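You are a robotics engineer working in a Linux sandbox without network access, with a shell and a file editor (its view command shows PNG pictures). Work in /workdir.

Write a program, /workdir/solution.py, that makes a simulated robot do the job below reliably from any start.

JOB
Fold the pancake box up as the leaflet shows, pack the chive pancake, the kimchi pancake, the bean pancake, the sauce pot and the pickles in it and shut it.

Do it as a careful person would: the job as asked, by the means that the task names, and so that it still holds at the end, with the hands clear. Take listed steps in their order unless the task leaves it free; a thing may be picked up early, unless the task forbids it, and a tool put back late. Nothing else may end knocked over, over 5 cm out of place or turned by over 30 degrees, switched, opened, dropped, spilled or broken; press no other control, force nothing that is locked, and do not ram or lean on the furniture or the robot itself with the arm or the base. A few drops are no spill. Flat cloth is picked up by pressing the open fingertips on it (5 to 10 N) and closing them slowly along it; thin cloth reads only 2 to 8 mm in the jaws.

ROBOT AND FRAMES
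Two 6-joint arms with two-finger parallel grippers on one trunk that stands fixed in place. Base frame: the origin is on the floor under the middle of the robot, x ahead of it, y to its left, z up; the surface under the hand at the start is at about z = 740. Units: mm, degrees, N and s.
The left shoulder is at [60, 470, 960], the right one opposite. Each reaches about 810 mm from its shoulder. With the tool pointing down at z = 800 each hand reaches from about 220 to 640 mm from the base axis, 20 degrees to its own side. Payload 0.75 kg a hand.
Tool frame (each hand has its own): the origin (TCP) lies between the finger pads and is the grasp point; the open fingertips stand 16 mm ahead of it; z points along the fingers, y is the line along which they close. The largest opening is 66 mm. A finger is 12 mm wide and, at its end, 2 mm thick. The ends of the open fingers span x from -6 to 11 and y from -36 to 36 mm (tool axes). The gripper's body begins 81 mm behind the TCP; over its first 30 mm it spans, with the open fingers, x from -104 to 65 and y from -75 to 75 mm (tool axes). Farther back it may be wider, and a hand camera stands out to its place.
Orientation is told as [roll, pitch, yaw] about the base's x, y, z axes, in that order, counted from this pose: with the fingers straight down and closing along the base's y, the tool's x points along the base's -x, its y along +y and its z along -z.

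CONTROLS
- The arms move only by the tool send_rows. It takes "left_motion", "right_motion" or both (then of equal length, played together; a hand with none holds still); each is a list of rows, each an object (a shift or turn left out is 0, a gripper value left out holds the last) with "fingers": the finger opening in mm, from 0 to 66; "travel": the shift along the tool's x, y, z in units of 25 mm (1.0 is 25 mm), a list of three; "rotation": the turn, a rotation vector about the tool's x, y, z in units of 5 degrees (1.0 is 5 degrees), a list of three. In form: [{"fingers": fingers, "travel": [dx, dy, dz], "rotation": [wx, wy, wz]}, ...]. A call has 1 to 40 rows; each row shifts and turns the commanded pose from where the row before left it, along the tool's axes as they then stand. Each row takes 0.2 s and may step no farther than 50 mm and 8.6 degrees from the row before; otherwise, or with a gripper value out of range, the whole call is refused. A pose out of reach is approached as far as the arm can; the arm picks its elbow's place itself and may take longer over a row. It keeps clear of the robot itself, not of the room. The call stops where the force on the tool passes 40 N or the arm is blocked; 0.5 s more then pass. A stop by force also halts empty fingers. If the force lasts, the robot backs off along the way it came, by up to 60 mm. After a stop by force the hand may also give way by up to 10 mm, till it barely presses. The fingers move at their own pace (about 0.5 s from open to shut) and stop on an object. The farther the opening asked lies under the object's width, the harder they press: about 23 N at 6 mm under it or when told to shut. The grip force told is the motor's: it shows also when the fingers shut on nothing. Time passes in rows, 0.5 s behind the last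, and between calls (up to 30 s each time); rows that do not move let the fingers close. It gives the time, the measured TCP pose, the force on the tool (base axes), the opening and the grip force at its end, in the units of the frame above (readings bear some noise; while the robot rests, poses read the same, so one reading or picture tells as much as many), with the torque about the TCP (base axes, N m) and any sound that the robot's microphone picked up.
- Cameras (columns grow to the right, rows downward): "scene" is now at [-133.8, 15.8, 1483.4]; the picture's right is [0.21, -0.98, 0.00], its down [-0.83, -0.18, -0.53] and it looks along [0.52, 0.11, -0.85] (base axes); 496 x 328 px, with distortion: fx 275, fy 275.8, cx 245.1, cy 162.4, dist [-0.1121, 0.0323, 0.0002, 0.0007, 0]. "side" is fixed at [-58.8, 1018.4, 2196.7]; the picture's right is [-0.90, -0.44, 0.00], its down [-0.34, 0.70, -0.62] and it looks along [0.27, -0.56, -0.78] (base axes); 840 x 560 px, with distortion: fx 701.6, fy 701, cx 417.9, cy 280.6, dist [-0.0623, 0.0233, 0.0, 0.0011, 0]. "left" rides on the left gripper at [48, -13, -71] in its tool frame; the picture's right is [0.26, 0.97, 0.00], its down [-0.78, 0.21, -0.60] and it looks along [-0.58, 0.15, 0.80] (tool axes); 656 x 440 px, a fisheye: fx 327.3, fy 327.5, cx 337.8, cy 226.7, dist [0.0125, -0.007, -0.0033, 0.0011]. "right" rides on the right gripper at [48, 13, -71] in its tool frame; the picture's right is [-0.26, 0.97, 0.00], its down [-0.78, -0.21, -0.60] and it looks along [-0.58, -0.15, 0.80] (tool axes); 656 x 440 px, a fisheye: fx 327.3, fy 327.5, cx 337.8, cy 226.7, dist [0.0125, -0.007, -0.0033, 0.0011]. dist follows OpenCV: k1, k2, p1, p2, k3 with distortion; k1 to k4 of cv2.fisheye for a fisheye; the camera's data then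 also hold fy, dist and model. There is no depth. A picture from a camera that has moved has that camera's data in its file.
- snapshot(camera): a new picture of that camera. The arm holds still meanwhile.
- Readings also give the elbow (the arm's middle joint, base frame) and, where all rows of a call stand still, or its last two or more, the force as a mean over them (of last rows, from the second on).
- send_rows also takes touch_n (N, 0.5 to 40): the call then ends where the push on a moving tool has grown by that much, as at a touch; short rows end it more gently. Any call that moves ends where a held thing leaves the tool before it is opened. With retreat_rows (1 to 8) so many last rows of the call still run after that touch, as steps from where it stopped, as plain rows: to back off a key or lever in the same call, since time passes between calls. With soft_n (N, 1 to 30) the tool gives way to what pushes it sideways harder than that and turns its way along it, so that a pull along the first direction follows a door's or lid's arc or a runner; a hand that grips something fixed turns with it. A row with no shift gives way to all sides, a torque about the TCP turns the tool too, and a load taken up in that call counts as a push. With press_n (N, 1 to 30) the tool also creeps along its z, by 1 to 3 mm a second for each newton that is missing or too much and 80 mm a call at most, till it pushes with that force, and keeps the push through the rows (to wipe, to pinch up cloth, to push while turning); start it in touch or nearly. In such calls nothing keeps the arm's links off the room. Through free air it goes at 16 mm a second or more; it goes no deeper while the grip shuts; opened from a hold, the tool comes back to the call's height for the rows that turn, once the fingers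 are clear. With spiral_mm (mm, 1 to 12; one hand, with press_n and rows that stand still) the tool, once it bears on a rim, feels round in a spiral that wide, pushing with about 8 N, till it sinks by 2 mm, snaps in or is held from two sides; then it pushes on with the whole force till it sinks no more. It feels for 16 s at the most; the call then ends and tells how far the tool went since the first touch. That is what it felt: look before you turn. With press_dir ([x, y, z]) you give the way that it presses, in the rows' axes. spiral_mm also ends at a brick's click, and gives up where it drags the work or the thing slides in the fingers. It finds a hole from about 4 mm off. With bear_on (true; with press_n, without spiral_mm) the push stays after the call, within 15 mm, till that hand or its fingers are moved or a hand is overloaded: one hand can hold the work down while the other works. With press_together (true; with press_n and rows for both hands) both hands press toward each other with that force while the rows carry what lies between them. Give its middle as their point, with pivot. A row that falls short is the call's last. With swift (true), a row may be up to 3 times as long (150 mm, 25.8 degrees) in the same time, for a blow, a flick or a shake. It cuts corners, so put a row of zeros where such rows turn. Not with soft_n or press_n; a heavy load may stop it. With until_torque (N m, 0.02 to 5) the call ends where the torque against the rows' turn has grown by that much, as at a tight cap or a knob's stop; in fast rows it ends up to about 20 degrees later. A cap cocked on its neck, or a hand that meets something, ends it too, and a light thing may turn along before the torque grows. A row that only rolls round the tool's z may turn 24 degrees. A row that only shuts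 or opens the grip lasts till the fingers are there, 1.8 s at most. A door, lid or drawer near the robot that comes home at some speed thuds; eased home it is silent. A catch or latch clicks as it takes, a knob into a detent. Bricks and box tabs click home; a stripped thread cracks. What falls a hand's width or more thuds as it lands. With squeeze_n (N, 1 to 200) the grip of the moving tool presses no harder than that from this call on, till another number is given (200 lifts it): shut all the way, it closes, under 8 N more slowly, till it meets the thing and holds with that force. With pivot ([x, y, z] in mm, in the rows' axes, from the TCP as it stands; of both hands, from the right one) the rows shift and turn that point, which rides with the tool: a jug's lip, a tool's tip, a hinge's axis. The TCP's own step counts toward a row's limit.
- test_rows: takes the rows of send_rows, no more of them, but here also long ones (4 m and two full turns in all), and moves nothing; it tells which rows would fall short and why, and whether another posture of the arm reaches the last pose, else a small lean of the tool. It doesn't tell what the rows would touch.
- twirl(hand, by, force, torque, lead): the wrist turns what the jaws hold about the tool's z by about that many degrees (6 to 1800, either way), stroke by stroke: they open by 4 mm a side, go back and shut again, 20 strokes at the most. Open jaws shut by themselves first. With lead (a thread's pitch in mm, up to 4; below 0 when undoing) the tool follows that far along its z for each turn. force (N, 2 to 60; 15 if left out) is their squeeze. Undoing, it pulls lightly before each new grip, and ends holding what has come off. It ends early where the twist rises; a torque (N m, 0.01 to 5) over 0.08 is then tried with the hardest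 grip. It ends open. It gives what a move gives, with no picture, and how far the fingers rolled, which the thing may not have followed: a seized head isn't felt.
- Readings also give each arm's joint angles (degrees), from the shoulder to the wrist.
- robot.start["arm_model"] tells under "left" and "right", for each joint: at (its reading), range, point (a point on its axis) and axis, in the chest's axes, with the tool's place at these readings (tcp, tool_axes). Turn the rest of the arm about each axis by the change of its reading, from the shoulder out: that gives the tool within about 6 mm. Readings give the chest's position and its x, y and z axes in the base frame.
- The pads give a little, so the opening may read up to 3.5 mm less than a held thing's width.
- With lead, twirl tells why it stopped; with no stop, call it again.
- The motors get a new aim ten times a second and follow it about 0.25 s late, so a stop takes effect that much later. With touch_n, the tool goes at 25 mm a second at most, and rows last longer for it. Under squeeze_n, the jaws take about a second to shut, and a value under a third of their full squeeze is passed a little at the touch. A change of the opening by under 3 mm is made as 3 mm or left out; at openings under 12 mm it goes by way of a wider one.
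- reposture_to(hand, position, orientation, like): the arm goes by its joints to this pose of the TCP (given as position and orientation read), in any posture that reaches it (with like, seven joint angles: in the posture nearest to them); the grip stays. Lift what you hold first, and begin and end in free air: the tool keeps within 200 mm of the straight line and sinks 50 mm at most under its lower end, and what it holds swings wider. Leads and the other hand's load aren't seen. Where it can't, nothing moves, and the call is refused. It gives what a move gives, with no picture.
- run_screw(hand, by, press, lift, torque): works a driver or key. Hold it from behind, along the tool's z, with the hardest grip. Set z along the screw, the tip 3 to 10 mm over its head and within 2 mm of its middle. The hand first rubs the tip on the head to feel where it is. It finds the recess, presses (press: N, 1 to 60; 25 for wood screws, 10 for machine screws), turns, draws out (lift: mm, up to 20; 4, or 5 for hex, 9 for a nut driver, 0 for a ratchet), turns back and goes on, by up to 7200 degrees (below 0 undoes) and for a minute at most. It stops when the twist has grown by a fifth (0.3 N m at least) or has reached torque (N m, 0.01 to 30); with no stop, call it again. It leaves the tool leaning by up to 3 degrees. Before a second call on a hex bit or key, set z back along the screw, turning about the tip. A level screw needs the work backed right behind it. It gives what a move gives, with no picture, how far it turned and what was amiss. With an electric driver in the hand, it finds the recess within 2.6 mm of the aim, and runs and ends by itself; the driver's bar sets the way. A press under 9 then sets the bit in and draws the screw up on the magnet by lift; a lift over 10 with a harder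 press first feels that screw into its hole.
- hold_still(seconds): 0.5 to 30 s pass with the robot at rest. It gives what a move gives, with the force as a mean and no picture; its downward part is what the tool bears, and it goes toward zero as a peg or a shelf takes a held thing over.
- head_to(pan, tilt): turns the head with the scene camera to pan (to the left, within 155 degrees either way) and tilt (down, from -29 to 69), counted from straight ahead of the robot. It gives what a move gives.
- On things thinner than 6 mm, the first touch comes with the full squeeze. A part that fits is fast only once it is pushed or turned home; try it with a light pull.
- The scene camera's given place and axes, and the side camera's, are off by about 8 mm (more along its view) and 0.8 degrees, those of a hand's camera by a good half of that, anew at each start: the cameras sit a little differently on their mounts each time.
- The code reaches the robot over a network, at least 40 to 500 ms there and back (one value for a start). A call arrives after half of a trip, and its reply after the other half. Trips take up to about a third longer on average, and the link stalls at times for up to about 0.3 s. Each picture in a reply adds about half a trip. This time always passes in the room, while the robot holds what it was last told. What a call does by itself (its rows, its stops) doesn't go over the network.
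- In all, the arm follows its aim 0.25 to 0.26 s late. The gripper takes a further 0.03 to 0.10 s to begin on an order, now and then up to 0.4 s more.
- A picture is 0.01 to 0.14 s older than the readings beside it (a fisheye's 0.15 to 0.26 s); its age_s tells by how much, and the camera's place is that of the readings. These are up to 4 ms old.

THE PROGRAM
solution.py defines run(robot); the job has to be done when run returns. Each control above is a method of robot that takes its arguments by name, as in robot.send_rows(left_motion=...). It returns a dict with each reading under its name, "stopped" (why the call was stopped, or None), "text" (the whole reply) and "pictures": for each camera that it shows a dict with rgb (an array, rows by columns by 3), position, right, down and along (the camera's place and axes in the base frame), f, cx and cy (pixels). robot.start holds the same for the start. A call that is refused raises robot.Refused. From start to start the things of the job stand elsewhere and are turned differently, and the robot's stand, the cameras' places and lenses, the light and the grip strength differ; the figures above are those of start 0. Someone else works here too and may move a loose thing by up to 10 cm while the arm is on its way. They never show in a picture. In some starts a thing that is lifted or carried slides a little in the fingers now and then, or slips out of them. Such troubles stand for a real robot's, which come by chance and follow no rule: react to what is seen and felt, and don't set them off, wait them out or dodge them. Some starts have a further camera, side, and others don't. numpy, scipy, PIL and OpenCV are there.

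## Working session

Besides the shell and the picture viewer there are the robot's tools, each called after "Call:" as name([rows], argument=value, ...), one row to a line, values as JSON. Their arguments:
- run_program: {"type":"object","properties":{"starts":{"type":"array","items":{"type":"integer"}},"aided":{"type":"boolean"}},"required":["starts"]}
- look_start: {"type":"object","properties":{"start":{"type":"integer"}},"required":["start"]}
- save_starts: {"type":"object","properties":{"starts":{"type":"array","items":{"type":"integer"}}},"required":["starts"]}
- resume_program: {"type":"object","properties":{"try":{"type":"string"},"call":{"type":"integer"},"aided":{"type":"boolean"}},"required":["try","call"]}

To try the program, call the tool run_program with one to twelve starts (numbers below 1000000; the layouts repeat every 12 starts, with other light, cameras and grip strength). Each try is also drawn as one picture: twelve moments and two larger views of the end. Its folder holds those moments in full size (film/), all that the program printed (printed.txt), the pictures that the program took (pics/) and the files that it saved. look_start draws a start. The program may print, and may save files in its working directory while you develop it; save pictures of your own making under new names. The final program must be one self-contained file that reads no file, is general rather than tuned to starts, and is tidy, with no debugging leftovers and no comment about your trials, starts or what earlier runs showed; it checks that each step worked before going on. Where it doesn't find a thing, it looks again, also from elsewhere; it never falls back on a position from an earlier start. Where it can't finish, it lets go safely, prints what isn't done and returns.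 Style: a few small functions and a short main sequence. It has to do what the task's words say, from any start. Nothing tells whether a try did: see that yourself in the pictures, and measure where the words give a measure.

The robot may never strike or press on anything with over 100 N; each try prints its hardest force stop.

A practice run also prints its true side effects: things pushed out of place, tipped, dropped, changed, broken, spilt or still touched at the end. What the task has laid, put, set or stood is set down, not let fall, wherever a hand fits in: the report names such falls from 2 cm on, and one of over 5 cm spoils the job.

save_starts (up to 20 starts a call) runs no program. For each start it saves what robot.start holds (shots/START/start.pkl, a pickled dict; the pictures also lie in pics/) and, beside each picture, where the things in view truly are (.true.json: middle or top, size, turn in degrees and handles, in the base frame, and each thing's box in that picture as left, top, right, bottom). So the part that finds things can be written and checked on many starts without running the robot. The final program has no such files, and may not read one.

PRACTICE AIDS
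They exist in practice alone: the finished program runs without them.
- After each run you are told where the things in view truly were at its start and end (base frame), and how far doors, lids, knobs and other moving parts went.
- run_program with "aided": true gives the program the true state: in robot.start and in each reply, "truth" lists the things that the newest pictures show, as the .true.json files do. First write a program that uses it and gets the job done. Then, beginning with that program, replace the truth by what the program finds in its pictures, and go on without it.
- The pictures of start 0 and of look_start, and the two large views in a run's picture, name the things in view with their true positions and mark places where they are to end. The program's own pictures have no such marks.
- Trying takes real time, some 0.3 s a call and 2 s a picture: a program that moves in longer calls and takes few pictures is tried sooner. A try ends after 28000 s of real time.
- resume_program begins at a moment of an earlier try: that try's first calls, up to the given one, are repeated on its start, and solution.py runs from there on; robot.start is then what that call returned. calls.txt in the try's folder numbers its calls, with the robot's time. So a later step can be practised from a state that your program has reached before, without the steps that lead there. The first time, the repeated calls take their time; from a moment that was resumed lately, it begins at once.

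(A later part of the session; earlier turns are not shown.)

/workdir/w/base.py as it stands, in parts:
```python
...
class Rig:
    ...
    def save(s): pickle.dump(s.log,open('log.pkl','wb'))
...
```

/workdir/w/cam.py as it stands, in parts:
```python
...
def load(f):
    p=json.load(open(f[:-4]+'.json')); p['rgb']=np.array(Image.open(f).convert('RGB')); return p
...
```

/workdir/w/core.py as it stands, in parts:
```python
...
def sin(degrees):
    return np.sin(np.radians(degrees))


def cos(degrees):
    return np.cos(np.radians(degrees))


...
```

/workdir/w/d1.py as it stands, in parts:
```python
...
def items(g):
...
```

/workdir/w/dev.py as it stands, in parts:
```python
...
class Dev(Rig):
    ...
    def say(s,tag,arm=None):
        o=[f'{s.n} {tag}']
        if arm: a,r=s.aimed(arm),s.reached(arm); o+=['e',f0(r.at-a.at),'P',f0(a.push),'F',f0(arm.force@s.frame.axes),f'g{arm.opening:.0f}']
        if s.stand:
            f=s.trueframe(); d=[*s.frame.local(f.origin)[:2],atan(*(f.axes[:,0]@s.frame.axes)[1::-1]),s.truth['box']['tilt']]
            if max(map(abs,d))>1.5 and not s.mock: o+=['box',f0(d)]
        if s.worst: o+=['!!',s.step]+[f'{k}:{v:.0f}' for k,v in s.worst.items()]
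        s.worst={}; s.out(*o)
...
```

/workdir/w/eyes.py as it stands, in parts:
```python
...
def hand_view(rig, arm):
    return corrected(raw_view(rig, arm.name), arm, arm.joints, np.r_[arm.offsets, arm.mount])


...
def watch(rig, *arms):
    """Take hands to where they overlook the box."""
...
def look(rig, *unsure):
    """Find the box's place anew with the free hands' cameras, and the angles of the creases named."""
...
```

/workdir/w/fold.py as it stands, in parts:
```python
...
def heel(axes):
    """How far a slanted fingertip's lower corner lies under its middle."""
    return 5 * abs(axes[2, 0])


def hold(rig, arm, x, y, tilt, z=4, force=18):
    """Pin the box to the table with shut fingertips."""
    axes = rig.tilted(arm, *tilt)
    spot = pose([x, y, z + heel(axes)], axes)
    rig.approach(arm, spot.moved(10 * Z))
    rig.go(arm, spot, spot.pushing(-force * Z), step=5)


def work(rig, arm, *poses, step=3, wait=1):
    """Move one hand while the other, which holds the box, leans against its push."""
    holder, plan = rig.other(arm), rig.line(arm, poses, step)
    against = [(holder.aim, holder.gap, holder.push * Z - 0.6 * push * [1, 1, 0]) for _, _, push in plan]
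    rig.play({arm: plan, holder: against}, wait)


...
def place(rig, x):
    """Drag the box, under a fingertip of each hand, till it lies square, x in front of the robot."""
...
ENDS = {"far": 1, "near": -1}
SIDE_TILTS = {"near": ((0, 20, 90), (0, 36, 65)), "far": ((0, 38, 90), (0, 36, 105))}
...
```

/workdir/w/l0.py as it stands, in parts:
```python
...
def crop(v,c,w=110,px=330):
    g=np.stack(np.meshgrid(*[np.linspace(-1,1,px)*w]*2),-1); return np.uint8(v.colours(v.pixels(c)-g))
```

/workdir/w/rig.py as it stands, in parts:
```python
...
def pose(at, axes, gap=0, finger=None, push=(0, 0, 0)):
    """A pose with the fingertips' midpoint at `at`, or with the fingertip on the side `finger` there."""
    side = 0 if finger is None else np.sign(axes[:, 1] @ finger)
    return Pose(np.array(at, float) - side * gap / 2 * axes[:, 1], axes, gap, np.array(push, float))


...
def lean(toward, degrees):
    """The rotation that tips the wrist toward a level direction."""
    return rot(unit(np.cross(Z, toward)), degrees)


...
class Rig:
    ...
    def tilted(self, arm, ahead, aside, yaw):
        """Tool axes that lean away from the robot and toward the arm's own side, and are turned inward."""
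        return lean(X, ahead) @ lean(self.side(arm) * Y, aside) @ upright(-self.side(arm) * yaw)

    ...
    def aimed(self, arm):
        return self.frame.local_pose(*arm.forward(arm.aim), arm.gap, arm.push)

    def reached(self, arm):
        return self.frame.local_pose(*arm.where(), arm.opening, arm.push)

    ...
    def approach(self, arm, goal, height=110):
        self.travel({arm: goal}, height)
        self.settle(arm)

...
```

View /workdir/w/a.png

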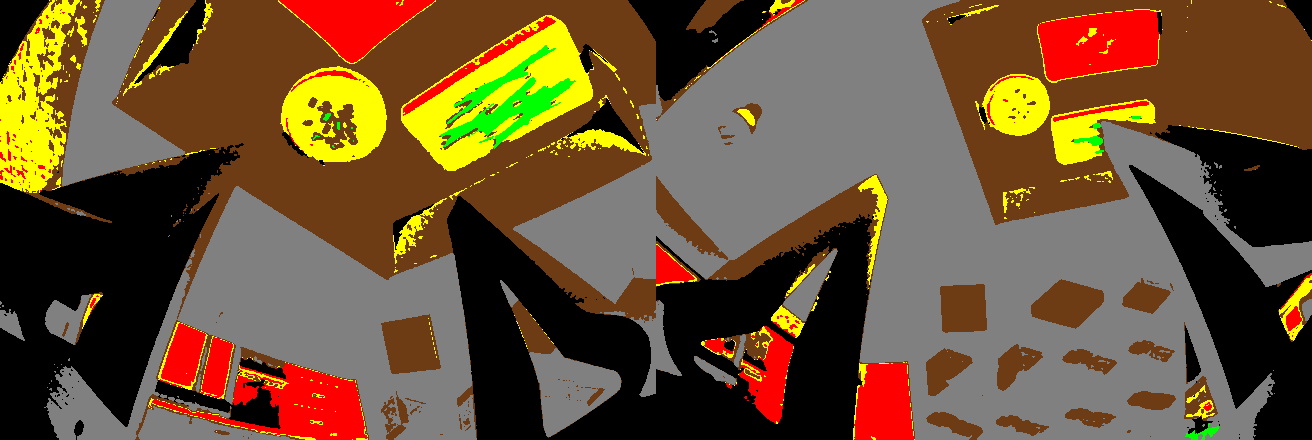

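```bash
cd /workdir; python3 - <<'E'
import re
L=[l.split() for l in open('runs/062_start163/calls.txt')]
s=''
for l in L:
    if not l[0].isdigit(): continue
    n=int(l[0])
    if n%50==0: s+=f'\n{n}@{l[1]} '
    s+={'send_rows':'.','snapshot':'S','reposture_to':'R','hold_still':'h','head_to':'H'}[l[3]]
print(s)
E
ls runs/062_start163/pics | grep png | tail -130 | sed 's/.png//;s/_left/l/;s/_right/r/' | tr '\n' ' '
```

```text
HRR.S.SS.SS.SS.SS.SS.SS.SS.SS.SS.SS.SS.S.....S...
50@78.5 .S.S.S.....S...S...S.........S.S.....S...S...S....
100@148.6 .....S........SS......SS......S..........S........
150@258.3 ..RR.SS......S........h...S........SS......SS.....
200@374.5 .S..........S..........S..........h...S........SS.
250@501.7 .....S....h....S.......S....h....S.....S....h....S
300@628.4 ........S....h....S........S................S.....
350@751.1 .............h..............S........S............
400@878.9 ...S...........S.............S.............S......
450@1039.6 ......R.S.............S.R..SS...S.....S...S....S..
500@1168.8 .......S...SS...S.....S...S...S.........S...SS...S
550@1252.1 .....S...S....S.........S...SS..S.....S...S...S...
600@1338.3 ......S...SS..S.....S...S...S.........S.S..SS..SS.
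650@1411.0 ..SS...SS...SS...SS...SS...SS..SS.SS.S.S.S..SS..SS
700@1474.6 ...SS...SS...SS...SS...SS...SS..SS.SS.S.S.S...SS..
750@1543.7 S.....S...S...S.........S...SS..............S.....
800@1673.3 .......SS..SS..
156l 169l 185l 186r 194l 209l 219l 220r 228l 229r 236l 249l 261l 277l 287l 288r 296l 307l 315l 326l 333r 344r 353r 364r 373r 392r 427r 437l 454l 467l 482l 496l 512l 527l 532l 533r 537l 543l 548l 553l 563l 567l 568r 572l 578l 583l 587l 597l 601l 602r 606l 612l 616l 622l 632l 636l 637r 640r 646r 650r 654r 665r 669l 670r 673r 679r 683r 687r 697r 699r 702l 703r 707l 708r 712l 713r 717l 718r 722l 723r 727l 728r 732l 733r 737l 738r 741l 742r 744l 745r 747r 749r 751r 754l 755r 758l 759r 763l 764r 769l 770r 774l 775r 779l 780r 784l 785r 789l 790r 793l 794r 796l 797r 799r 801r 803r 807l 808r 811r 817r 821r 826r 836r 840l 841r 857r 870l 871r 874l 875r 
```

View /workdir/runs/062_start163/film.png

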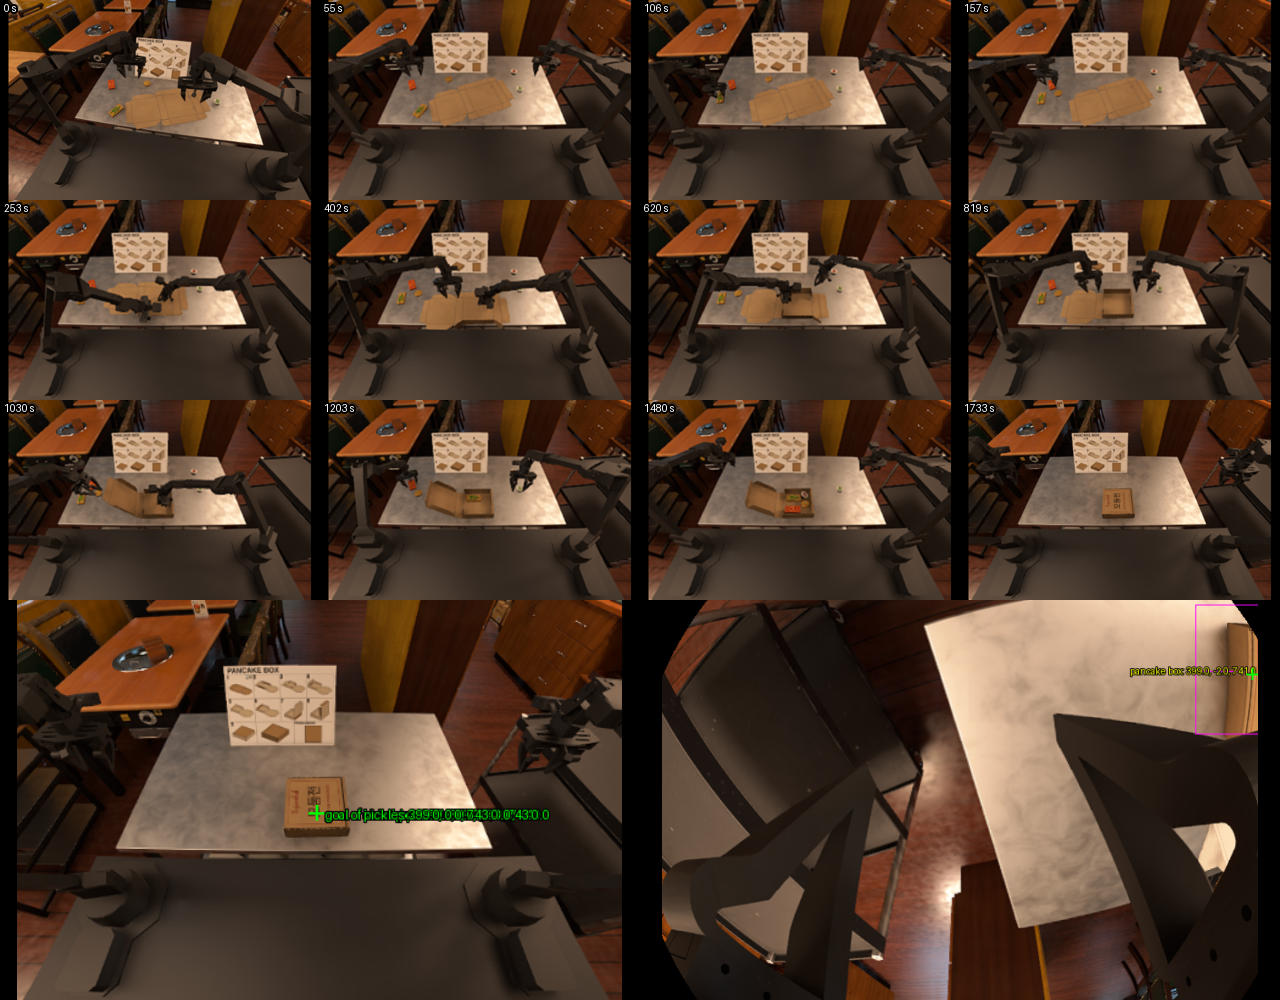

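```bash
cd /workdir; cat > w/sh4.py <<'E'
import sys
from PIL import Image
p='/workdir/runs/'+sys.argv[1]+'/pics/'
ns=[n.replace('l','_left') if n.endswith('l') else n.replace('r','_right') for n in sys.argv[2:]]
w,h=(656,440) if len(ns)<=2 else (492,330)
c=2 if len(ns)<=4 else 3
W=Image.new('RGB',(w*c,h*((len(ns)+c-1)//c)))
for i,n in enumerate(ns): W.paste(Image.open(p+n+'.png').resize((w,h)),((i%c)*w,(i//c)*h))
W.save('/workdir/w/a.png')
E
python3 w/sh4.py 062_start163 683r 687r 697r 749r 751r 836r
```

```text
(no output)
```

View /workdir/w/a.png

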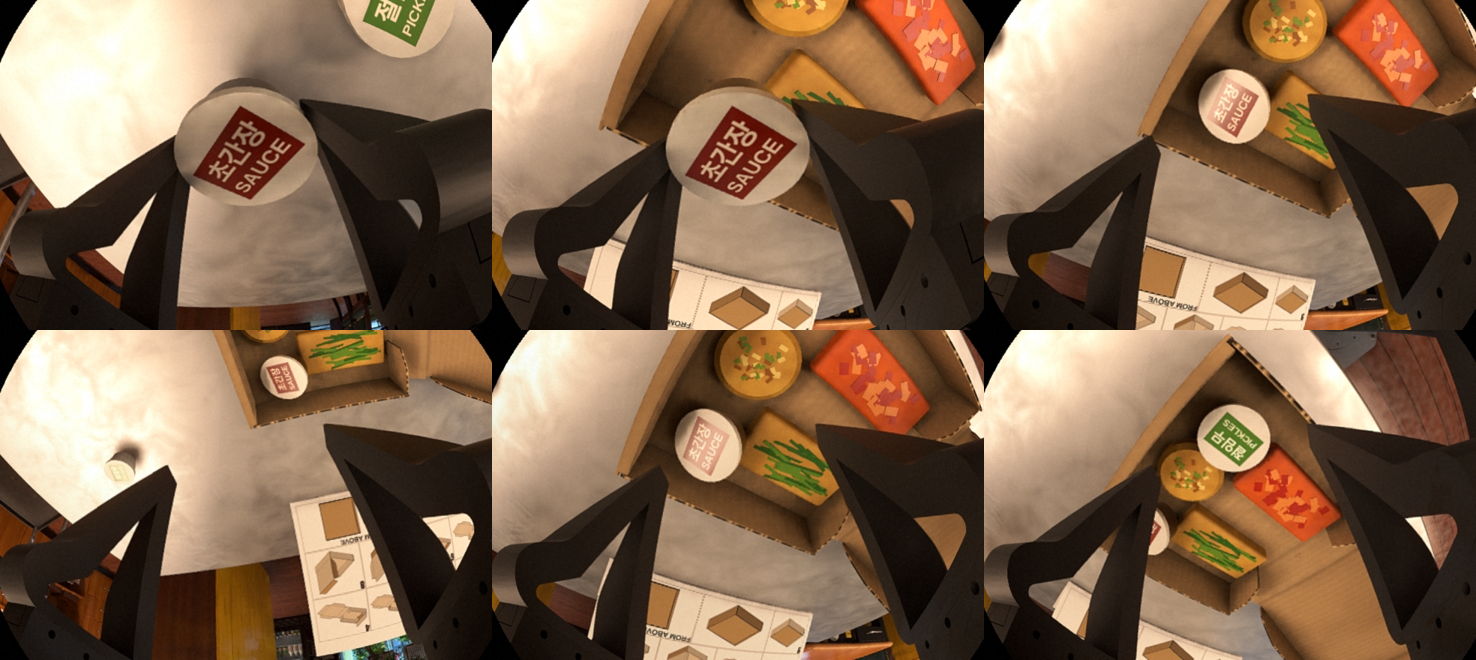

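```bash
cd /workdir/w; cat dev.py | head -120; cat steps.py; head -c 1500 t26.py; echo; grep -l "spot(" t*.py; python3 mk.py steps.py until=nside
```

```text
import pickle, base64, zlib
KEEP=globals().get('KEEP',False)
from scipy.spatial import cKDTree
np.set_printoptions(precision=1,suppress=True,linewidth=190)
SHORT=lambda n:n.replace('pancake box','').strip().replace(' ','') or 'box'
def _cub(x,y,z,d=9):
    g=np.stack(np.meshgrid(*[np.linspace(a,b,int(abs(b-a)/d)+2) for a,b in(x,y,z)],indexing='ij'),-1); m=np.ones(g.shape[:3],bool); m[1:-1,1:-1,1:-1]=0; return g[m]
BODY=np.r_[_cub((-20,20),(-77,77),(-100,-73)),_cub((20,67),(-30,30),(-93,-72)),_cub((-110,-40),(-22,22),(-138,-92)),_cub((-38,25),(-35,35),(-225,-100))]
def fingers(gap):
    out=[]
    for z in np.linspace(16.4,-73,24):
        x0=np.interp(-z,[-16.4,50,73],[-1,-26,-20]); x1=np.interp(-z,[-16.4,35,50,73],[9.3,20,29,20]); y0=(16.4-z)*.088; y1=np.interp(-z,[-16.4,10,35,57],[2,13,22,26])
        for x in np.linspace(x0,x1,7):
            out+=[(x,s*(gap/2+y0),z) for s in(1,-1)]+[(4+(x-4)*.4,s*(gap/2+y1),z) for s in(1,-1)]
    return np.array(out)
def cloud(arm,q,gap,links=True):
    t,R=arm.forward(q); tcp=t-R@TIP; w=tcp-HAND*R[:,2]; e=arm.shoulder+UPPER*(rot(Z,q[0])@rot(Y,q[1]+CRANK))[:,2]
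    F=rot(Z,q[0])@rot(Y,q[1]+q[2])
    return np.r_[BODY@R.T+tcp,_cub((-28,28),(-32,32),(0,300),15)@F.T+e],fingers(gap)@R.T+tcp
def f0(v): return ','.join(f'{x:.0f}' for x in np.round(v)+0.)
def small(v): return {**v.picture,'rgb':cv2.imencode('.jpg',v.picture['rgb'],[cv2.IMWRITE_JPEG_QUALITY,94,cv2.IMWRITE_JPEG_SAMPLING_FACTOR,0x111111])[1]},v.origin,v.axes
_hand_view=hand_view
def hand_view(rig,arm):
    v=_hand_view(rig,arm)
    if rig.step in('clear','chive','kimchi','bean','sauce','pickles'): rig.views.append(dict(n=rig.n,step=rig.step,arm=arm.name,view=small(v),true={k:(rig.mapped(np.array(t['centre'])),t['yaw']+rig.stand[2],t['centre'][2]) for k,t in rig.truth.items() if 'box' not in t['name']}))
    return v
class Dev(Rig):
    fine=0
    def __init__(s,robot):
        super().__init__(robot); s.truth={}; s.fresh=set(); s.log=[]; s.n=0; s.worst={}; s.looks=[]; s.views=[]; s.known={}; s.recent={}; s.told={}; s.stand=None; s.step=''; s.mock=type(robot).__name__=='Mock'; s.note(robot.start)
    def __getstate__(s): return {k:v for k,v in s.__dict__.items() if k not in('robot','log','looks','mock','views')}
    def note(s,r):
        if 'truth' in r: s.fresh=set()
        for t in r.get('truth',[]):
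            n=SHORT(t['name'])
            if n=='box': s.tsense=np.sign(cos(t['yaw']))
            s.truth[n]=t; s.fresh.add(n)
        if 't' in r: s.t=r['t']; s.recent={}
        if 'truth' in r: s.recent.update(s.trueangles()); s.known.update(s.recent)
        s.log.append({**{k:v for k,v in r.items() if k!='pictures' or KEEP},'n':s.n,'step':s.step,'aim':[a.aim for a in s.arms],'q':[a.joints+a.offsets for a in s.arms]})
        for l in r.get('text','').split('\n'):
            if l and not l.startswith(('t:','left','right','chest','head','stopped','taken','stops so')) and 'picture' not in l and s.n>6: s.out('   ',s.n,l)
    def call(s,control,**k):
        if (type(s.robot).__name__=='Mock'): s.robot.rig=s
        r=super().call(control,**k); s.n+=1; s.note(r)
        if r.get('stopped'): s.out('  STOP',s.n,r['stopped'][:90])
        return r
    def low(s,key,v,lim):
        if v<lim: s.worst[key]=min(v,s.worst.get(key,1e9))
    def play(s,plans,wait=1,**k):
        if (type(s.robot).__name__=='Mock'):
          for i in range(max(map(len,plans.values()))):
            cl=[]
            for a in s.arms:
                q,gap,_=plans[a][min(i,len(plans[a])-1)] if a in plans else (a.aim,a.gap,0)
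                b,f=cloud(a,q,gap); c=np.r_[b,f]; cl.append(c); n='B' if a is s.back else 'F'
                if a not in plans: continue
                s.low(n+'reach',600-np.linalg.norm(a.wrist(*a.forward(q))),15); s.low(n+'q2',70-q[1],4); s.low(n+'q4',175-abs(q[3]),15); s.low(n+'q5',min(126-q[4],q[4]+105),6); s.low(n+'q6',175-abs(q[5]),10); s.low(n+'sing',abs(q[4]),6)
                s.low(n+'table',b[:,2].min()-740,15); s.low(n+'plat',np.hypot(np.maximum(c[:,0]-175,0),np.maximum(c[:,2]-833,0)).min(),45)
                s.low(n+'card',cKDTree(s.frame.world(walls(s.angles))).query(b)[0].min(),10)
                s.low(n+'leaf',np.min(np.where((abs(c[:,1])<330)&(c[:,2]<1020),615+(c[:,2]-740)*.4-c[:,0],99)),10)
            s.low('hands',cKDTree(cl[0]).query(cl[1],distance_upper_bound=40)[0].min(),25)
        if s.fine and not s.mock:
            n=max(map(len,plans.values()))
            for i in range(0,n,s.fine): super().play({a:p[i:i+s.fine] or p[-1:] for a,p in plans.items()},wait*(i+s.fine>=n),**k)
            return
        return super().play(plans,wait,**k)
    def anchor(s):
        if not s.truth: return
        b=s.truth['box']; s.stand=(s.frame.origin.copy(),np.array(b['centre']),atan(-s.frame.axes[0,1],s.frame.axes[1,1])-b['yaw'])
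    def mapped(s,c): return s.stand[0]+rot(Z,s.stand[2])@(c-s.stand[1])*[1,1,0]
    def trueframe(s):
        b=s.truth['box']; return Frame(s.mapped(b['centre']),rot(Z,b['yaw']+s.stand[2])@Y)
    def trueangles(s):
        out={}
        for k in s.fresh:
            if 'now' in s.truth[k]:
                n=s.truth[k]['name'][12:].replace('lid ','').replace(' wall','').replace('wall ','')
                for a,b in(('far','right' if s.tsense>0 else 'left'),('near','left' if s.tsense>0 else 'right')): n=n.replace(b,a)
                out[n]=s.truth[k]['now']
        return out
    def before(s): s.prior=(s.frame.origin,s.frame.axes[:,1]),dict(s.angles)
    def truly(s,views,unsure,agree=None):
        if s.mock: s.say('look') if s.worst else None; return 999
        if agree is None: s.before()
        rec=dict(step=s.step,n=s.n,views=[small(v) for v in views],unsure=unsure,agree=agree,prior=s.prior[0],angles=s.prior[1],got=((s.frame.origin,s.frame.axes[:,1]),dict(s.angles)),q=[(a.joints+a.offsets,a.opening) for a in s.arms]); s.looks.append(rec)
        if agree is None: return
        seen=s.recent if s.truth else {}
        s.say(f'look[{agree}] '+' '.join(f'{k}={v:.0f}'+(f'/{seen[k]:.0f}' if k in seen else '') for k,v in s.angles.items() if k in unsure or k=='back' and 'lid' in unsure or k not in('top','inner') and abs(v-seen.get(k,v))>4))
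        if not s.truth: return agree
        f=s.trueframe(); rec.update(frame=(f.origin,f.axes[:,1]),true=dict(s.known),seen=dict(s.recent),truth=dict(s.truth))
        if np.linalg.norm(f.origin-s.frame.origin)>5: s.out('  WRONG frame')
        for k in unsure:
            if k!='lid' and abs(seen.get(k,s.angles[k])-s.angles[k])>6: s.out('  WRONG',k)
        return agree
    def say(s,tag,arm=None):
        o=[f'{s.n} {tag}']
        if arm: a,r=s.aimed(arm),s.reached(arm); o+=['e',f0(r.at-a.at),'P',f0(a.push),'F',f0(arm.force@s.frame.axes),f'g{arm.opening:.0f}']
        if s.stand:
            f=s.trueframe(); d=[*s.frame.local(f.origin)[:2],atan(*(f.axes[:,0]@s.frame.axes)[1::-1]),s.truth['box']['tilt']]
            if max(map(abs,d))>1.5 and not s.mock: o+=['box',f0(d)]
        if s.worst: o+=['!!',s.step]+[f'{k}:{v:.0f}' for k,v in s.worst.items()]
        s.worst={}; s.out(*o)
    def out(s,*o):
        if s.mock: print(*o)
        else: print(*o,file=open('notes.txt','a'))
    def mark(s,name):
        s.say(f'== {name} t={s.t:.0f}'); pickle.dump((s.n,{**s.__getstate__(),'arms':[a.__dict__ for a in s.arms],'frame':s.frame.__dict__,'foods':{f.name:v for f,v in s.foods.items()},'packed':[f.name for f in s.packed]}),open(f'ck_{name}.pkl','wb'))
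def run(robot):
    g=Dev(robot); todo=STEPS
    if RESUME:
        name,blob=RESUME; d=pickle.loads(zlib.decompress(base64.b64decode(blob)))[1]
        for a,v in zip(g.arms,d.pop('arms')): a.__dict__.update(v)
        g.frame.__dict__.update(d.pop('frame')); g.__dict__.update(d); g.foods={f:g.foods[f.name] for f in FOODS if f.name in g.foods}; g.packed=[f for f in FOODS if f.name in g.packed]; todo=STEPS[[f[0] for f in STEPS].index(name)+1:]
    try:
        for name,f,*args in todo:
            g.step=name; f(g,*args); g.mark(name)
            if name==UNTIL: break


def start(rig):
    rig.call("head_to", pan=0, tilt=52)
    if not any(calibrate(rig) for _ in range(3)):
        raise Trouble("the hands' pictures of the box do not agree")
    rig.anchor()

STEPS = [("start", start), ("clear", clear_table), ("nside", fold_side, "near"), ("fside", fold_side, "far"),
         *[(a[0] + e[0] + "ear", lambda rig, a, e: fold_ear(rig, getattr(rig, a), e), a, e) for a in ("back", "front") for e in ENDS],
         ("front", raise_front), ("lock", lock_front), ("back", raise_back), ("fwing", fold_wing, "far"), ("nwing", fold_wing, "near"), ("flap", fold_flap),
         *[(f.name.split()[0], pack, f) for f in FOODS], ("shut", shut), ("away", stand_clear)]
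from l0 import *
class G: pass
from multiprocessing import Pool
def vis(V,f,a):
    s=card(a).within(f); return 1+sum((v.colours(v.pixels(s.edges[s.outline(v),0])[None])[...,0]>60).sum() for v in V)
def one(st):
  out=[]; rs=np.random.RandomState(st)
  for n,k in list(looks(53,st).items()):
    if k.get('agree') is None: continue
    V=k['views']; out.append((st,n,k['step'],len(V),100*k['agree']/vis(V,Frame(*k['got'][0]),k['got'][1]),0,k['agree']//len(V),0))
    for _ in range(1+2*(k['step'] in('nside','shut'))):
        g=G(); a=rs.rand()*360; g.frame,g.angles=k['prior'].moved(np.r_[rs.uniform(25,100)*np.array([cos(a),sin(a)]),rs.uniform(-8,8)]),dict(k['got'][1])
        c=refit(g,V); e=np.linalg.norm(k['frame'].local(g.frame.origin)[:2]); out.append((st,n,k['step'],len(V),100*c/vis(V,g.frame,g.angles),1+(e>5),c//len(V),int(e)))
  return out
R=sum(Pool(2).map(one,[133,134,135,136,137,138,139,140,141,143]),[])
for nv in(1,2):
  print(nv,'right',sorted((round(r[4]),r[2]) for r in R if r[5]==0 and r[3]==nv)[:12])
  print(nv,'recovered',sum(r[5]==1 and r[3]==nv for r in R),sum(r[5]==2 and r[3]==nv for r in R),'wrong',sorted((round(r[4]),r[2],r[6],r[7]) for r in R if r[5]==2 and r[3]==nv)[::-1][:10])

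t10.py
t30.py
t6.py
```

Call:
run_program(starts=[160], aided=true)

```text
start 160: the program ran to its end; ended at 252 s after 131 calls; force stops 0; side effects: jeon box is still touched; picture: runs/063_start160/film.png
truly, at the start (base frame, mm): pancake box middle [432.0, 58.0, 741.0], turned 158.0 degrees; chive pancake middle [303.0, 392.0, 748.0], turned -132.0 degrees; pancake box inside top [432.0, 57.0, 743.0], turned 158.0 degrees; kimchi pancake middle [638.0, 428.0, 748.0], turned 130.0 degrees; bean pancake middle [585.0, 309.0, 748.0], turned 130.0 degrees; sauce pot middle [565.0, -389.0, 752.0], turned -25.0 degrees; pickles middle [435.0, -371.0, 752.0], turned -60.0 degrees; pancake box right front ear middle [361.0, 219.0, 741.0], turned to -0.0 degrees (shut 90.0, open 0.0); pancake box right side middle [316.0, 105.0, 741.0], turned to 0.0 degrees (shut 90.0, open 0.0); pancake box front wall middle [477.0, 170.0, 741.0], turned to -0.0 degrees (shut 90.0, open 0.0); pancake box wall top middle [488.0, 196.0, 741.0], turned to -0.0 degrees (shut 90.0, open 0.0); pancake box inner wall middle [498.0, 221.0, 741.0], turned to 0.0 degrees (shut 90.0, open 0.0); pancake box right back ear middle [271.0, -7.0, 741.0], turned to 0.0 degrees (shut 90.0, open 0.0); pancake box right lid wing middle [236.0, -121.0, 741.0], turned to 0.0 degrees (shut 90.0, open 0.0); pancake box back wall middle [388.0, -54.0, 741.0], turned to -0.0 degrees (shut 90.0, open 0.0); pancake box lid middle [345.0, -161.0, 741.0], turned to 0.0 degrees (shut 90.0, open 0.0)
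truly, at the end (base frame, mm): pancake box middle [463.0, 4.0, 741.0], turned 179.0 degrees; chive pancake middle [303.0, 392.0, 748.0], turned -132.0 degrees; pancake box inside top [463.0, 3.0, 743.0], turned 179.0 degrees; kimchi pancake middle [638.0, 428.0, 748.0], turned 130.0 degrees; bean pancake middle [585.0, 309.0, 748.0], turned 130.0 degrees; sauce pot middle [591.0, -405.0, 752.0], turned -25.0 degrees; pickles middle [477.0, -426.0, 752.0], turned -60.0 degrees; pancake box right side middle [362.0, 5.0, 766.0], turned to 92.1 degrees (shut 90.0, open 0.0); pancake box front wall middle [464.0, 125.0, 742.0], turned to 0.0 degrees (shut 90.0, open 0.0); pancake box back wall middle [462.0, -116.0, 741.0], turned to 0.0 degrees (shut 90.0, open 0.0); pancake box right front ear middle [347.0, 123.0, 766.0], turned to -35.3 degrees (shut 90.0, open 0.0); pancake box right back ear middle [346.0, -110.0, 766.0], turned to -35.3 degrees (shut 90.0, open 0.0); pancake box wall top middle [464.0, 153.0, 742.0], turned to -0.0 degrees (shut 90.0, open 0.0); pancake box left side middle [589.0, 3.0, 742.0], turned to 0.0 degrees (shut 90.0, open 0.0); pancake box inner wall middle [465.0, 179.0, 742.0], turned to -0.0 degrees (shut 90.0, open 0.0); pancake box left front ear middle [590.0, 126.0, 742.0], turned to 0.0 degrees (shut 90.0, open 0.0)
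truly, parts that move: pancake box right front ear turns from 90 (shut) to 0 (open) degrees: -0 at the start, -66.6 to -0 on the way, -35.3 at the end; pancake box right side turns from 90 (shut) to 0 (open) degrees: 0 at the start, 0 to 157.1 on the way, 92.1 at the end; pancake box front wall turns from 90 (shut) to 0 (open) degrees: -0 at the start, -0 to -0 on the way, 0 at the end; pancake box wall top turns from 90 (shut) to 0 (open) degrees: -0 at the start, -0 to -0 on the way, -0 at the end; pancake box inner wall turns from 90 (shut) to 0 (open) degrees: 0 at the start, 0 to 0 on the way, -0 at the end; pancake box right back ear turns from 90 (shut) to 0 (open) degrees: 0 at the start, -66.5 to 0 on the way, -35.3 at the end; pancake box right lid wing turns from 90 (shut) to 0 (open) degrees: 0 at the start, 0 to 0.1 on the way, 0.1 at the end; pancake box back wall turns from 90 (shut) to 0 (open) degrees: -0 at the start, -0 to -0 on the way, 0 at the end
```

```bash
cd /workdir/w; grep -v locate ../runs/063_start160/notes.txt | cut -c1-200| tail -32; grep calibrated ../runs/063_start160/notes.txt; cat > cs.py <<'E'
import sys
s=''
for l in [l.split() for l in open(f'/workdir/runs/{sys.argv[1]}/calls.txt')]:
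    if not l[0].isdigit(): continue
    n=int(l[0])
    if n%50==0: s+=f'\n{n}@{l[1]} '
    s+={'send_rows':'.','snapshot':'S','reposture_to':'R','hold_still':'h','head_to':'H'}[l[3]]
print(s)
E
python3 cs.py 062_start160; python3 cs.py 063_start160; ls ../runs/062_start160/pics | grep png | tail -22 | sed 's/.png//;s/_left/l/;s/_right/r/' | tr '\n' ' '; for s in $(seq 144 155); do echo -n "$s: "; awk '/== clear/{f=1} /== fside/{f=0} f' ../runs/061_start$s/notes.txt | grep -E " in e| lift e|look.*side=" | head -7 | sed 's/ P [^ ]* F [^ ]*//;s/ g[0-9]*//;s/^[0-9]* //;s/look\[[0-9]*\]//' | tr '\n' '|'; echo; done
```

```text
29 == start t=49
43 there 0.76
44 down e -4,2,-2 P 0,0,0 F 1,-1,3 g66
45 grip 46.8 5.4
47 holding 0.78 46.8 5.7
51 holding 0.78 46.8 5.5
56 set e 0,0,3 P 0,0,0 F 1,0,2 g47
69 there 0.77
70 down e 0,0,-1 P 0,0,0 F 0,0,3 g66
71 grip 47.9 2.9
73 holding 0.79 47.9 3.5
77 holding 0.76 47.9 2.9
79 set e 0,0,0 P 0,0,0 F 1,0,2 g48
84 == clear t=131
86 place 62 22.1
90 drag e -3,-1,-1 P 6,3,-13 F -10,0,16 g0 box 11,-7,4,0
90 drag e 10,-6,2 P 1,6,-13 F -5,-12,18 g0 box 11,-7,4,0
94 look[267] 
94 place 11 3.8
98 drag e -1,-1,0 P 5,4,-13 F -10,-1,17 g0 box 5,-2,1,0
98 drag e 0,-3,2 P -6,3,-13 F 10,2,9 g0 box 5,-2,1,0
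102 look[272] 
102 place 4 1.2
109 look[153] 
113 in e 0,-1,1 P 16,0,-2 F -11,-3,0 g66
114 lift e -2,0,-3 P 16,0,-2 F -10,-6,-2 g66
118 look[165] near side=20/8
  WRONG near side
124 arc e -4,-2,2 P 4,0,-8 F -11,8,20 g31
127 held e -1,-2,-4 P 6,0,-11 F -5,0,12 g30
131 look[146] near side=93/92 near front ear=-22/-35 near back ear=-22/-35
131 == nside t=252
29 calibrated [90, 94, 104] 38 [-1.6 -0.  -0.1  2.8 -2.4  1.8 -0.2  1.   6.1] [-0.1 -0.1  0.1 -0.6 -0.1  0.6  1.7  1.2 -1.9]
HRR.S.SS.SS.SS.SS.SS.SS.SS.SS.SS.SS.S.....S...S..
50@85.6 .S.........S.S..S...S...S.........S........SS.....
100@176.7 .SS......S..........S.........S.........S.......S.
150@315.8 ........S.........S......
HRR.S.SS.SS.SS.SS.SS.SS.SS.SS.SS.SS.S.....S...S..
50@85.0 .S.........S.S.....S...S...S......S........SS.....
100@175.7 .SS......S........S........h...S
042r 045r 052r 057r 062r 074r 077r 080r 085r 090r 101r 113l 114r 123l 124r 132r 145r 157r 169r 179r 190r 202r 144: in e 1,1,1|lift e -4,2,-7| near side=8/7| near side=90/89|in e 2,3,1|lift e 1,4,3| far side=13/12|
145: in e 1,1,1|lift e -4,1,-10| near side=1/5|in e 2,2,1|lift e 13,6,0| near side=21/24| near side=93/92 near front ear=-22/-37 near back ear=-22/-37|
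146: in e 1,1,0|lift e -3,1,-6| near side=20/8 box -1,2,0,0| near side=91/91 near front ear=-22/-31 near back ear=-22/-31|in e -1,4,0|lift e 0,4,-1 box -2,2,1,0| near back ear=-21/-31 far side=10/10 box 0,2,0,0|
147: in e 2,2,0|lift e -2,1,-5| near side=7/9|in e 4,3,0 box 1,-2,0,0|lift e 14,6,0 box 2,-2,0,0| near side=18/23| near side=92/92 near front ear=-24/-36 near back ear=-22/-36|
148: in e -1,0,1|lift e -3,0,-3| near side=20/11| near side=92/91 near front ear=-22/-33 near back ear=-22/-33|in e 1,3,1|lift e 1,4,0| near back ear=-22/-33 far side=10/10|
149: in e 1,0,2|lift e -1,0,-1| near side=19/12| near side=93/92 near front ear=-21/-35 near back ear=-22/-35|in e 1,3,1|lift e 3,4,0| near back ear=-22/-35 far side=15/14|
150: in e 0,1,0|lift e -3,0,-4| near side=20/13| near side=91/91 near front ear=-22/-31 near back ear=-22/-31|in e 1,4,1|lift e 2,5,-2 box -2,1,1,0| near back ear=-22/-31 far side=11/12|
151: in e 0,0,1|lift e -3,0,-6 box 1,-2,0,0| near side=18/9| near side=88/88 near front ear=-20/-16|in e 1,2,1|lift e 1,4,1| far side=11/11|
152: in e 2,0,1 box 1,2,0,0|lift e -4,1,-8| near side=20/6| near side=89/88 near front ear=-22/-16 box 0,2,0,0|in e 2,4,1 box 0,2,0,0|lift e 2,4,1 box 0,2,0,0| far side=15/14 box 2,1,0,0|
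153: in e 0,-1,2|lift e 35,20,2| near side=3/4|in e 1,-1,2|lift e 8,2,1 box 2,-1,0,0| near side=21/20| near side=93/92 near front ear=-22/-39 near back ear=-22/-39|
154: in e 1,0,2|lift e 1,0,-4 box 3,-4,-1,0| near side=18/9| near side=89/88|in e 2,3,1|lift e 4,3,1| far side=10/11|
155: in e 1,2,1|lift e -2,3,-4 box 2,-1,-1,0| near side=6/10|in e 3,2,1|lift e 18,9,1| near side=21/28| near side=93/92 near front ear=-22/-36 near back ear=-22/-36 box 2,-1,-1,0|
```

```bash
cd /workdir/w
cat > x30.py <<'E'
def trial(rig):
    end='near'; arm,out=rig.back,ENDS[end]*X
    watch(rig,*rig.arms); place(rig,460); hold(rig, rig.front, 35 * ENDS[end], 0, SIDE_TILTS[end][1]); look(rig)
    hinge,axes,r,push,lift=101.5*out+22*Y,rig.tilted(arm,*SIDE_TILTS[end][0]),47.2,16,7
    for dz in (0,1.5,3):
      for down in (3,7,11):
        def finger(reach, z, slope, inward=0, upward=0):
            return pose(hinge + reach * out + (z +dz+ heel(axes)) * Z, lean(out, slope) @ axes, 66, out, upward * Z - inward * out)
        rig.approach(arm, finger(r + 7, 10, 10),40)
        work(rig, arm, finger(r + 6, 0, 10, 0, -down),step=2); e0=rig.reached(arm).at-rig.aimed(arm).at
        work(rig, arm, finger(r, 0, 10, 0.4 * push, -down), finger(r, 0, 12, push, 1-down), step=2); e1=rig.reached(arm).at-rig.aimed(arm).at
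        work(rig, arm, *[finger(r * cos(a), r * sin(a), 12 + a / 3, push, lift * min(a / 18, 1) - push * sin(a)) for a in (6,12)], step=5, wait=3); e2=rig.reached(arm).at-rig.aimed(arm).at
        hand_view(rig,arm)
        rig.say(f'T dz={dz} down={down} z {e0[2]+dz:.1f} {e1[2]+dz:.1f} {e2[2]+dz+r*sin(12):.1f} x {e1[0]:.1f} {e2[0]:.1f} ang {rig.recent.get("near side")}')
        work(rig, arm, finger(r+7,8,12),step=5)
STEPS=STEPS[:2]+[('trial',trial)]
E
python3 mk.py steps.py+x30.py resume=063_start160:clear
```

```text
resume 063_start160 call 84
```

Call:
resume_program(try="063_start160", call=84, aided=true)

```text
start 160: the program ran to its end; ended at 312 s after 104 calls; force stops 0; side effects: jeon box is still touched; picture: runs/064_start160/film.png
truly, at the start (base frame, mm): pancake box middle [432.0, 58.0, 741.0], turned 158.0 degrees; chive pancake middle [303.0, 392.0, 748.0], turned -132.0 degrees; pancake box inside top [432.0, 57.0, 743.0], turned 158.0 degrees; kimchi pancake middle [638.0, 428.0, 748.0], turned 130.0 degrees; bean pancake middle [585.0, 309.0, 748.0], turned 130.0 degrees; sauce pot middle [565.0, -389.0, 752.0], turned -25.0 degrees; pickles middle [435.0, -371.0, 752.0], turned -60.0 degrees; pancake box right front ear middle [361.0, 219.0, 741.0], turned to -0.0 degrees (shut 90.0, open 0.0); pancake box right side middle [316.0, 105.0, 741.0], turned to 0.0 degrees (shut 90.0, open 0.0); pancake box front wall middle [477.0, 170.0, 741.0], turned to -0.0 degrees (shut 90.0, open 0.0); pancake box wall top middle [488.0, 196.0, 741.0], turned to -0.0 degrees (shut 90.0, open 0.0); pancake box inner wall middle [498.0, 221.0, 741.0], turned to 0.0 degrees (shut 90.0, open 0.0); pancake box right back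 ear middle [271.0, -7.0, 741.0], turned to 0.0 degrees (shut 90.0, open 0.0); pancake box right lid wing middle [236.0, -121.0, 741.0], turned to 0.0 degrees (shut 90.0, open 0.0); pancake box back wall middle [388.0, -54.0, 741.0], turned to -0.0 degrees (shut 90.0, open 0.0); pancake box lid middle [345.0, -161.0, 741.0], turned to 0.0 degrees (shut 90.0, open 0.0)
truly, at the end (base frame, mm): pancake box middle [472.0, 5.0, 741.0], turned -180.0 degrees; chive pancake middle [303.0, 392.0, 748.0], turned -132.0 degrees; pancake box inside top [472.0, 3.0, 743.0], turned -180.0 degrees; kimchi pancake middle [638.0, 428.0, 748.0], turned 130.0 degrees; bean pancake middle [585.0, 309.0, 748.0], turned 130.0 degrees; sauce pot middle [591.0, -405.0, 752.0], turned -25.0 degrees; pickles middle [477.0, -426.0, 752.0], turned -60.0 degrees; pancake box right side middle [347.0, 4.0, 742.0], turned to 0.1 degrees (shut 90.0, open 0.0); pancake box right back ear middle [347.0, -116.0, 742.0], turned to 0.0 degrees (shut 90.0, open 0.0); pancake box front wall middle [472.0, 125.0, 742.0], turned to 0.1 degrees (shut 90.0, open 0.0); pancake box back wall middle [473.0, -116.0, 742.0], turned to 0.0 degrees (shut 90.0, open 0.0); pancake box right front ear middle [346.0, 127.0, 742.0], turned to 0.0 degrees (shut 90.0, open 0.0); pancake box wall top middle [472.0, 153.0, 742.0], turned to -0.0 degrees (shut 90.0, open 0.0); pancake box left side middle [598.0, 5.0, 742.0], turned to 0.0 degrees (shut 90.0, open 0.0); pancake box inner wall middle [472.0, 180.0, 742.0], turned to -0.0 degrees (shut 90.0, open 0.0); pancake box left front ear middle [597.0, 127.0, 742.0], turned to 0.0 degrees (shut 90.0, open 0.0)
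truly, parts that move: pancake box right front ear turns from 90 (shut) to 0 (open) degrees: -0 at the start, -0 to -0 on the way, 0 at the end; pancake box right side turns from 90 (shut) to 0 (open) degrees: 0 at the start, 0 to 8.9 on the way, 0.1 at the end; pancake box front wall turns from 90 (shut) to 0 (open) degrees: -0 at the start, -0 to 0.1 on the way, 0.1 at the end; pancake box wall top turns from 90 (shut) to 0 (open) degrees: -0 at the start, -0 to -0 on the way, -0 at the end; pancake box inner wall turns from 90 (shut) to 0 (open) degrees: 0 at the start, 0 to 0 on the way, -0 at the end; pancake box right back ear turns from 90 (shut) to 0 (open) degrees: 0 at the start, 0 to 0 on the way, 0 at the end; pancake box right lid wing turns from 90 (shut) to 0 (open) degrees: 0 at the start, 0 to 0.1 on the way, 0.1 at the end; pancake box back wall turns from 90 (shut) to 0 (open) degrees: -0 at the start, -0 to -0 on the way, 0 at the end
```

```bash
cd /workdir/w; grep " T " ../runs/064*/notes.txt
```

```text
114 T dz=0 down=3 z 1.1 1.2 6.9 x 0.0 -0.6 ang 7.0
122 T dz=0 down=7 z 0.9 1.2 5.3 x 1.3 0.5 ang 5.3 box 2,-1,-1,0
133 T dz=0 down=11 z 0.4 0.7 5.3 x 2.0 1.1 ang 5.5 box 2,-1,-1,0
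141 T dz=1.5 down=3 z 0.9 1.0 8.4 x 2.3 1.6 ang 8.8 box 2,-1,-1,0
150 T dz=1.5 down=7 z 0.6 0.9 6.6 x 2.9 2.3 ang 6.7 box 3,-1,-1,0
159 T dz=1.5 down=11 z 0.5 1.0 4.9 x 4.1 3.3 ang 4.8 box 4,-2,-2,0
170 T dz=3 down=3 z 0.9 1.0 8.1 x 4.7 4.1 ang 8.9 box 4,-1,-2,0
179 T dz=3 down=7 z 0.4 0.9 6.5 x 6.1 5.2 ang 6.6 box 6,-2,-2,0
187 T dz=3 down=11 z 0.5 1.1 7.7 x 6.7 5.8 ang 8.4 box 6,-2,-2,0
```

```bash
cd /workdir; python3 - <<'E'
from PIL import Image
import glob
print(sorted(glob.glob('runs/062_start160/film/*')), sorted(glob.glob('runs/063_start160/pics/*.png'))[-4:])
fs=['runs/062_start160/pics/132_right.png','runs/062_start160/pics/179_right.png',sorted(glob.glob('runs/063_start160/pics/*.png'))[-3]]+sorted(glob.glob('runs/062_start160/film/*'))[7:10]
W=Image.new('RGB',(1476,660))
for i,f in enumerate(fs):
    m=Image.open(f)
    if i>2: w,h=m.size; m=m.crop((w*.3,h*.3,w*.7,h*.7))
    W.paste(m.resize((492,330),3),((i%3)*492,(i//3)*330))
W.save('w/a.png')
E
```

```text
['runs/062_start160/film/00_0s.png', 'runs/062_start160/film/01_15s.png', 'runs/062_start160/film/02_49s.png', 'runs/062_start160/film/03_74s.png', 'runs/062_start160/film/04_91s.png', 'runs/062_start160/film/05_118s.png', 'runs/062_start160/film/06_142s.png', 'runs/062_start160/film/07_184s.png', 'runs/062_start160/film/08_225s.png', 'runs/062_start160/film/09_271s.png', 'runs/062_start160/film/10_344s.png', 'runs/062_start160/film/11_384s.png'] ['runs/063_start160/pics/125_right.png', 'runs/063_start160/pics/133_right.png', 'runs/063_start160/pics/144_right.png', 'runs/063_start160/pics/160_right.png']
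```

View /workdir/w/a.png

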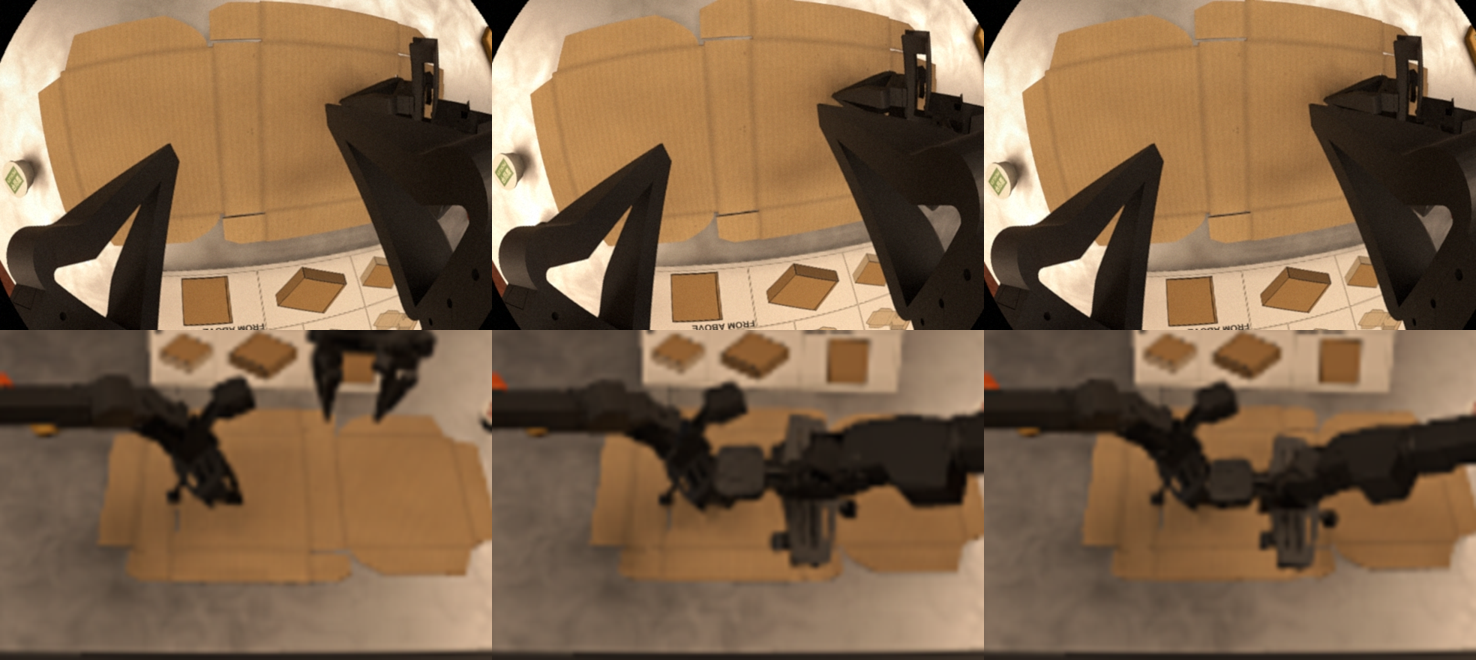

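```bash
cd /workdir; cat > solution.py <<'E'
def run(robot):
    s=robot.start
    print({k:v for k,v in s.items() if k.startswith('right')})
    robot.snapshot(camera='right')
E
python3 - <<'E'
import pickle
L=pickle.load(open('runs/063_start160/log.pkl','rb'))
for r in L:
    if r['n'] in(112,113,114): print(r['n'],{k:v for k,v in r.items() if k.startswith('right')})
E
```

```text
112 {'right_position': [336.3, -18.4, 773.1], 'right_orientation': [-10.4, -20.2, 92.7], 'right_force': [1.6, 0.5, 2.2], 'right_moment': [-0.13, 0.09, -0.01], 'right_opening': 65.8, 'right_grip_force': 0.0, 'right_joint angles': [57.5, 38.0, 0.0, 94.4, 6.5, 25.4, -38.8], 'right_elbow': [185.1, -275.0, 1160.0], "right joints allow a turn about the tool's z of": [210.0, -130.0]}
113 {'right_position': [342.5, -17.8, 766.1], 'right_orientation': [-13.1, -19.6, 93.8], 'right_force': [-10.8, 3.4, 0.1], 'right_moment': [-0.18, 0.66, -0.02], 'right_opening': 66.1, 'right_grip_force': 0.6, 'right_joint angles': [57.8, 39.1, 0.0, 94.2, 1.2, 23.3, -34.8], 'right_elbow': [186.0, -271.0, 1154.9], "right joints allow a turn about the tool's z of": [210.0, -140.0]}
114 {'right_position': [343.5, -18.5, 795.1], 'right_orientation': [-25.2, -18.1, 97.7], 'right_force': [-9.7, 6.0, -2.2], 'right_mean force': [-10.04, 6.2, -2.26], 'right_moment': [-0.06, 0.6, -0.11], 'right_opening': 66.1, 'right_grip_force': 0.5, 'right_joint angles': [61.8, 34.5, 0.0, 99.0, -31.6, 20.2, -4.5], 'right_elbow': [164.1, -277.2, 1173.0], "right joints allow a turn about the tool's z of": [180.0, -170.0]}
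```

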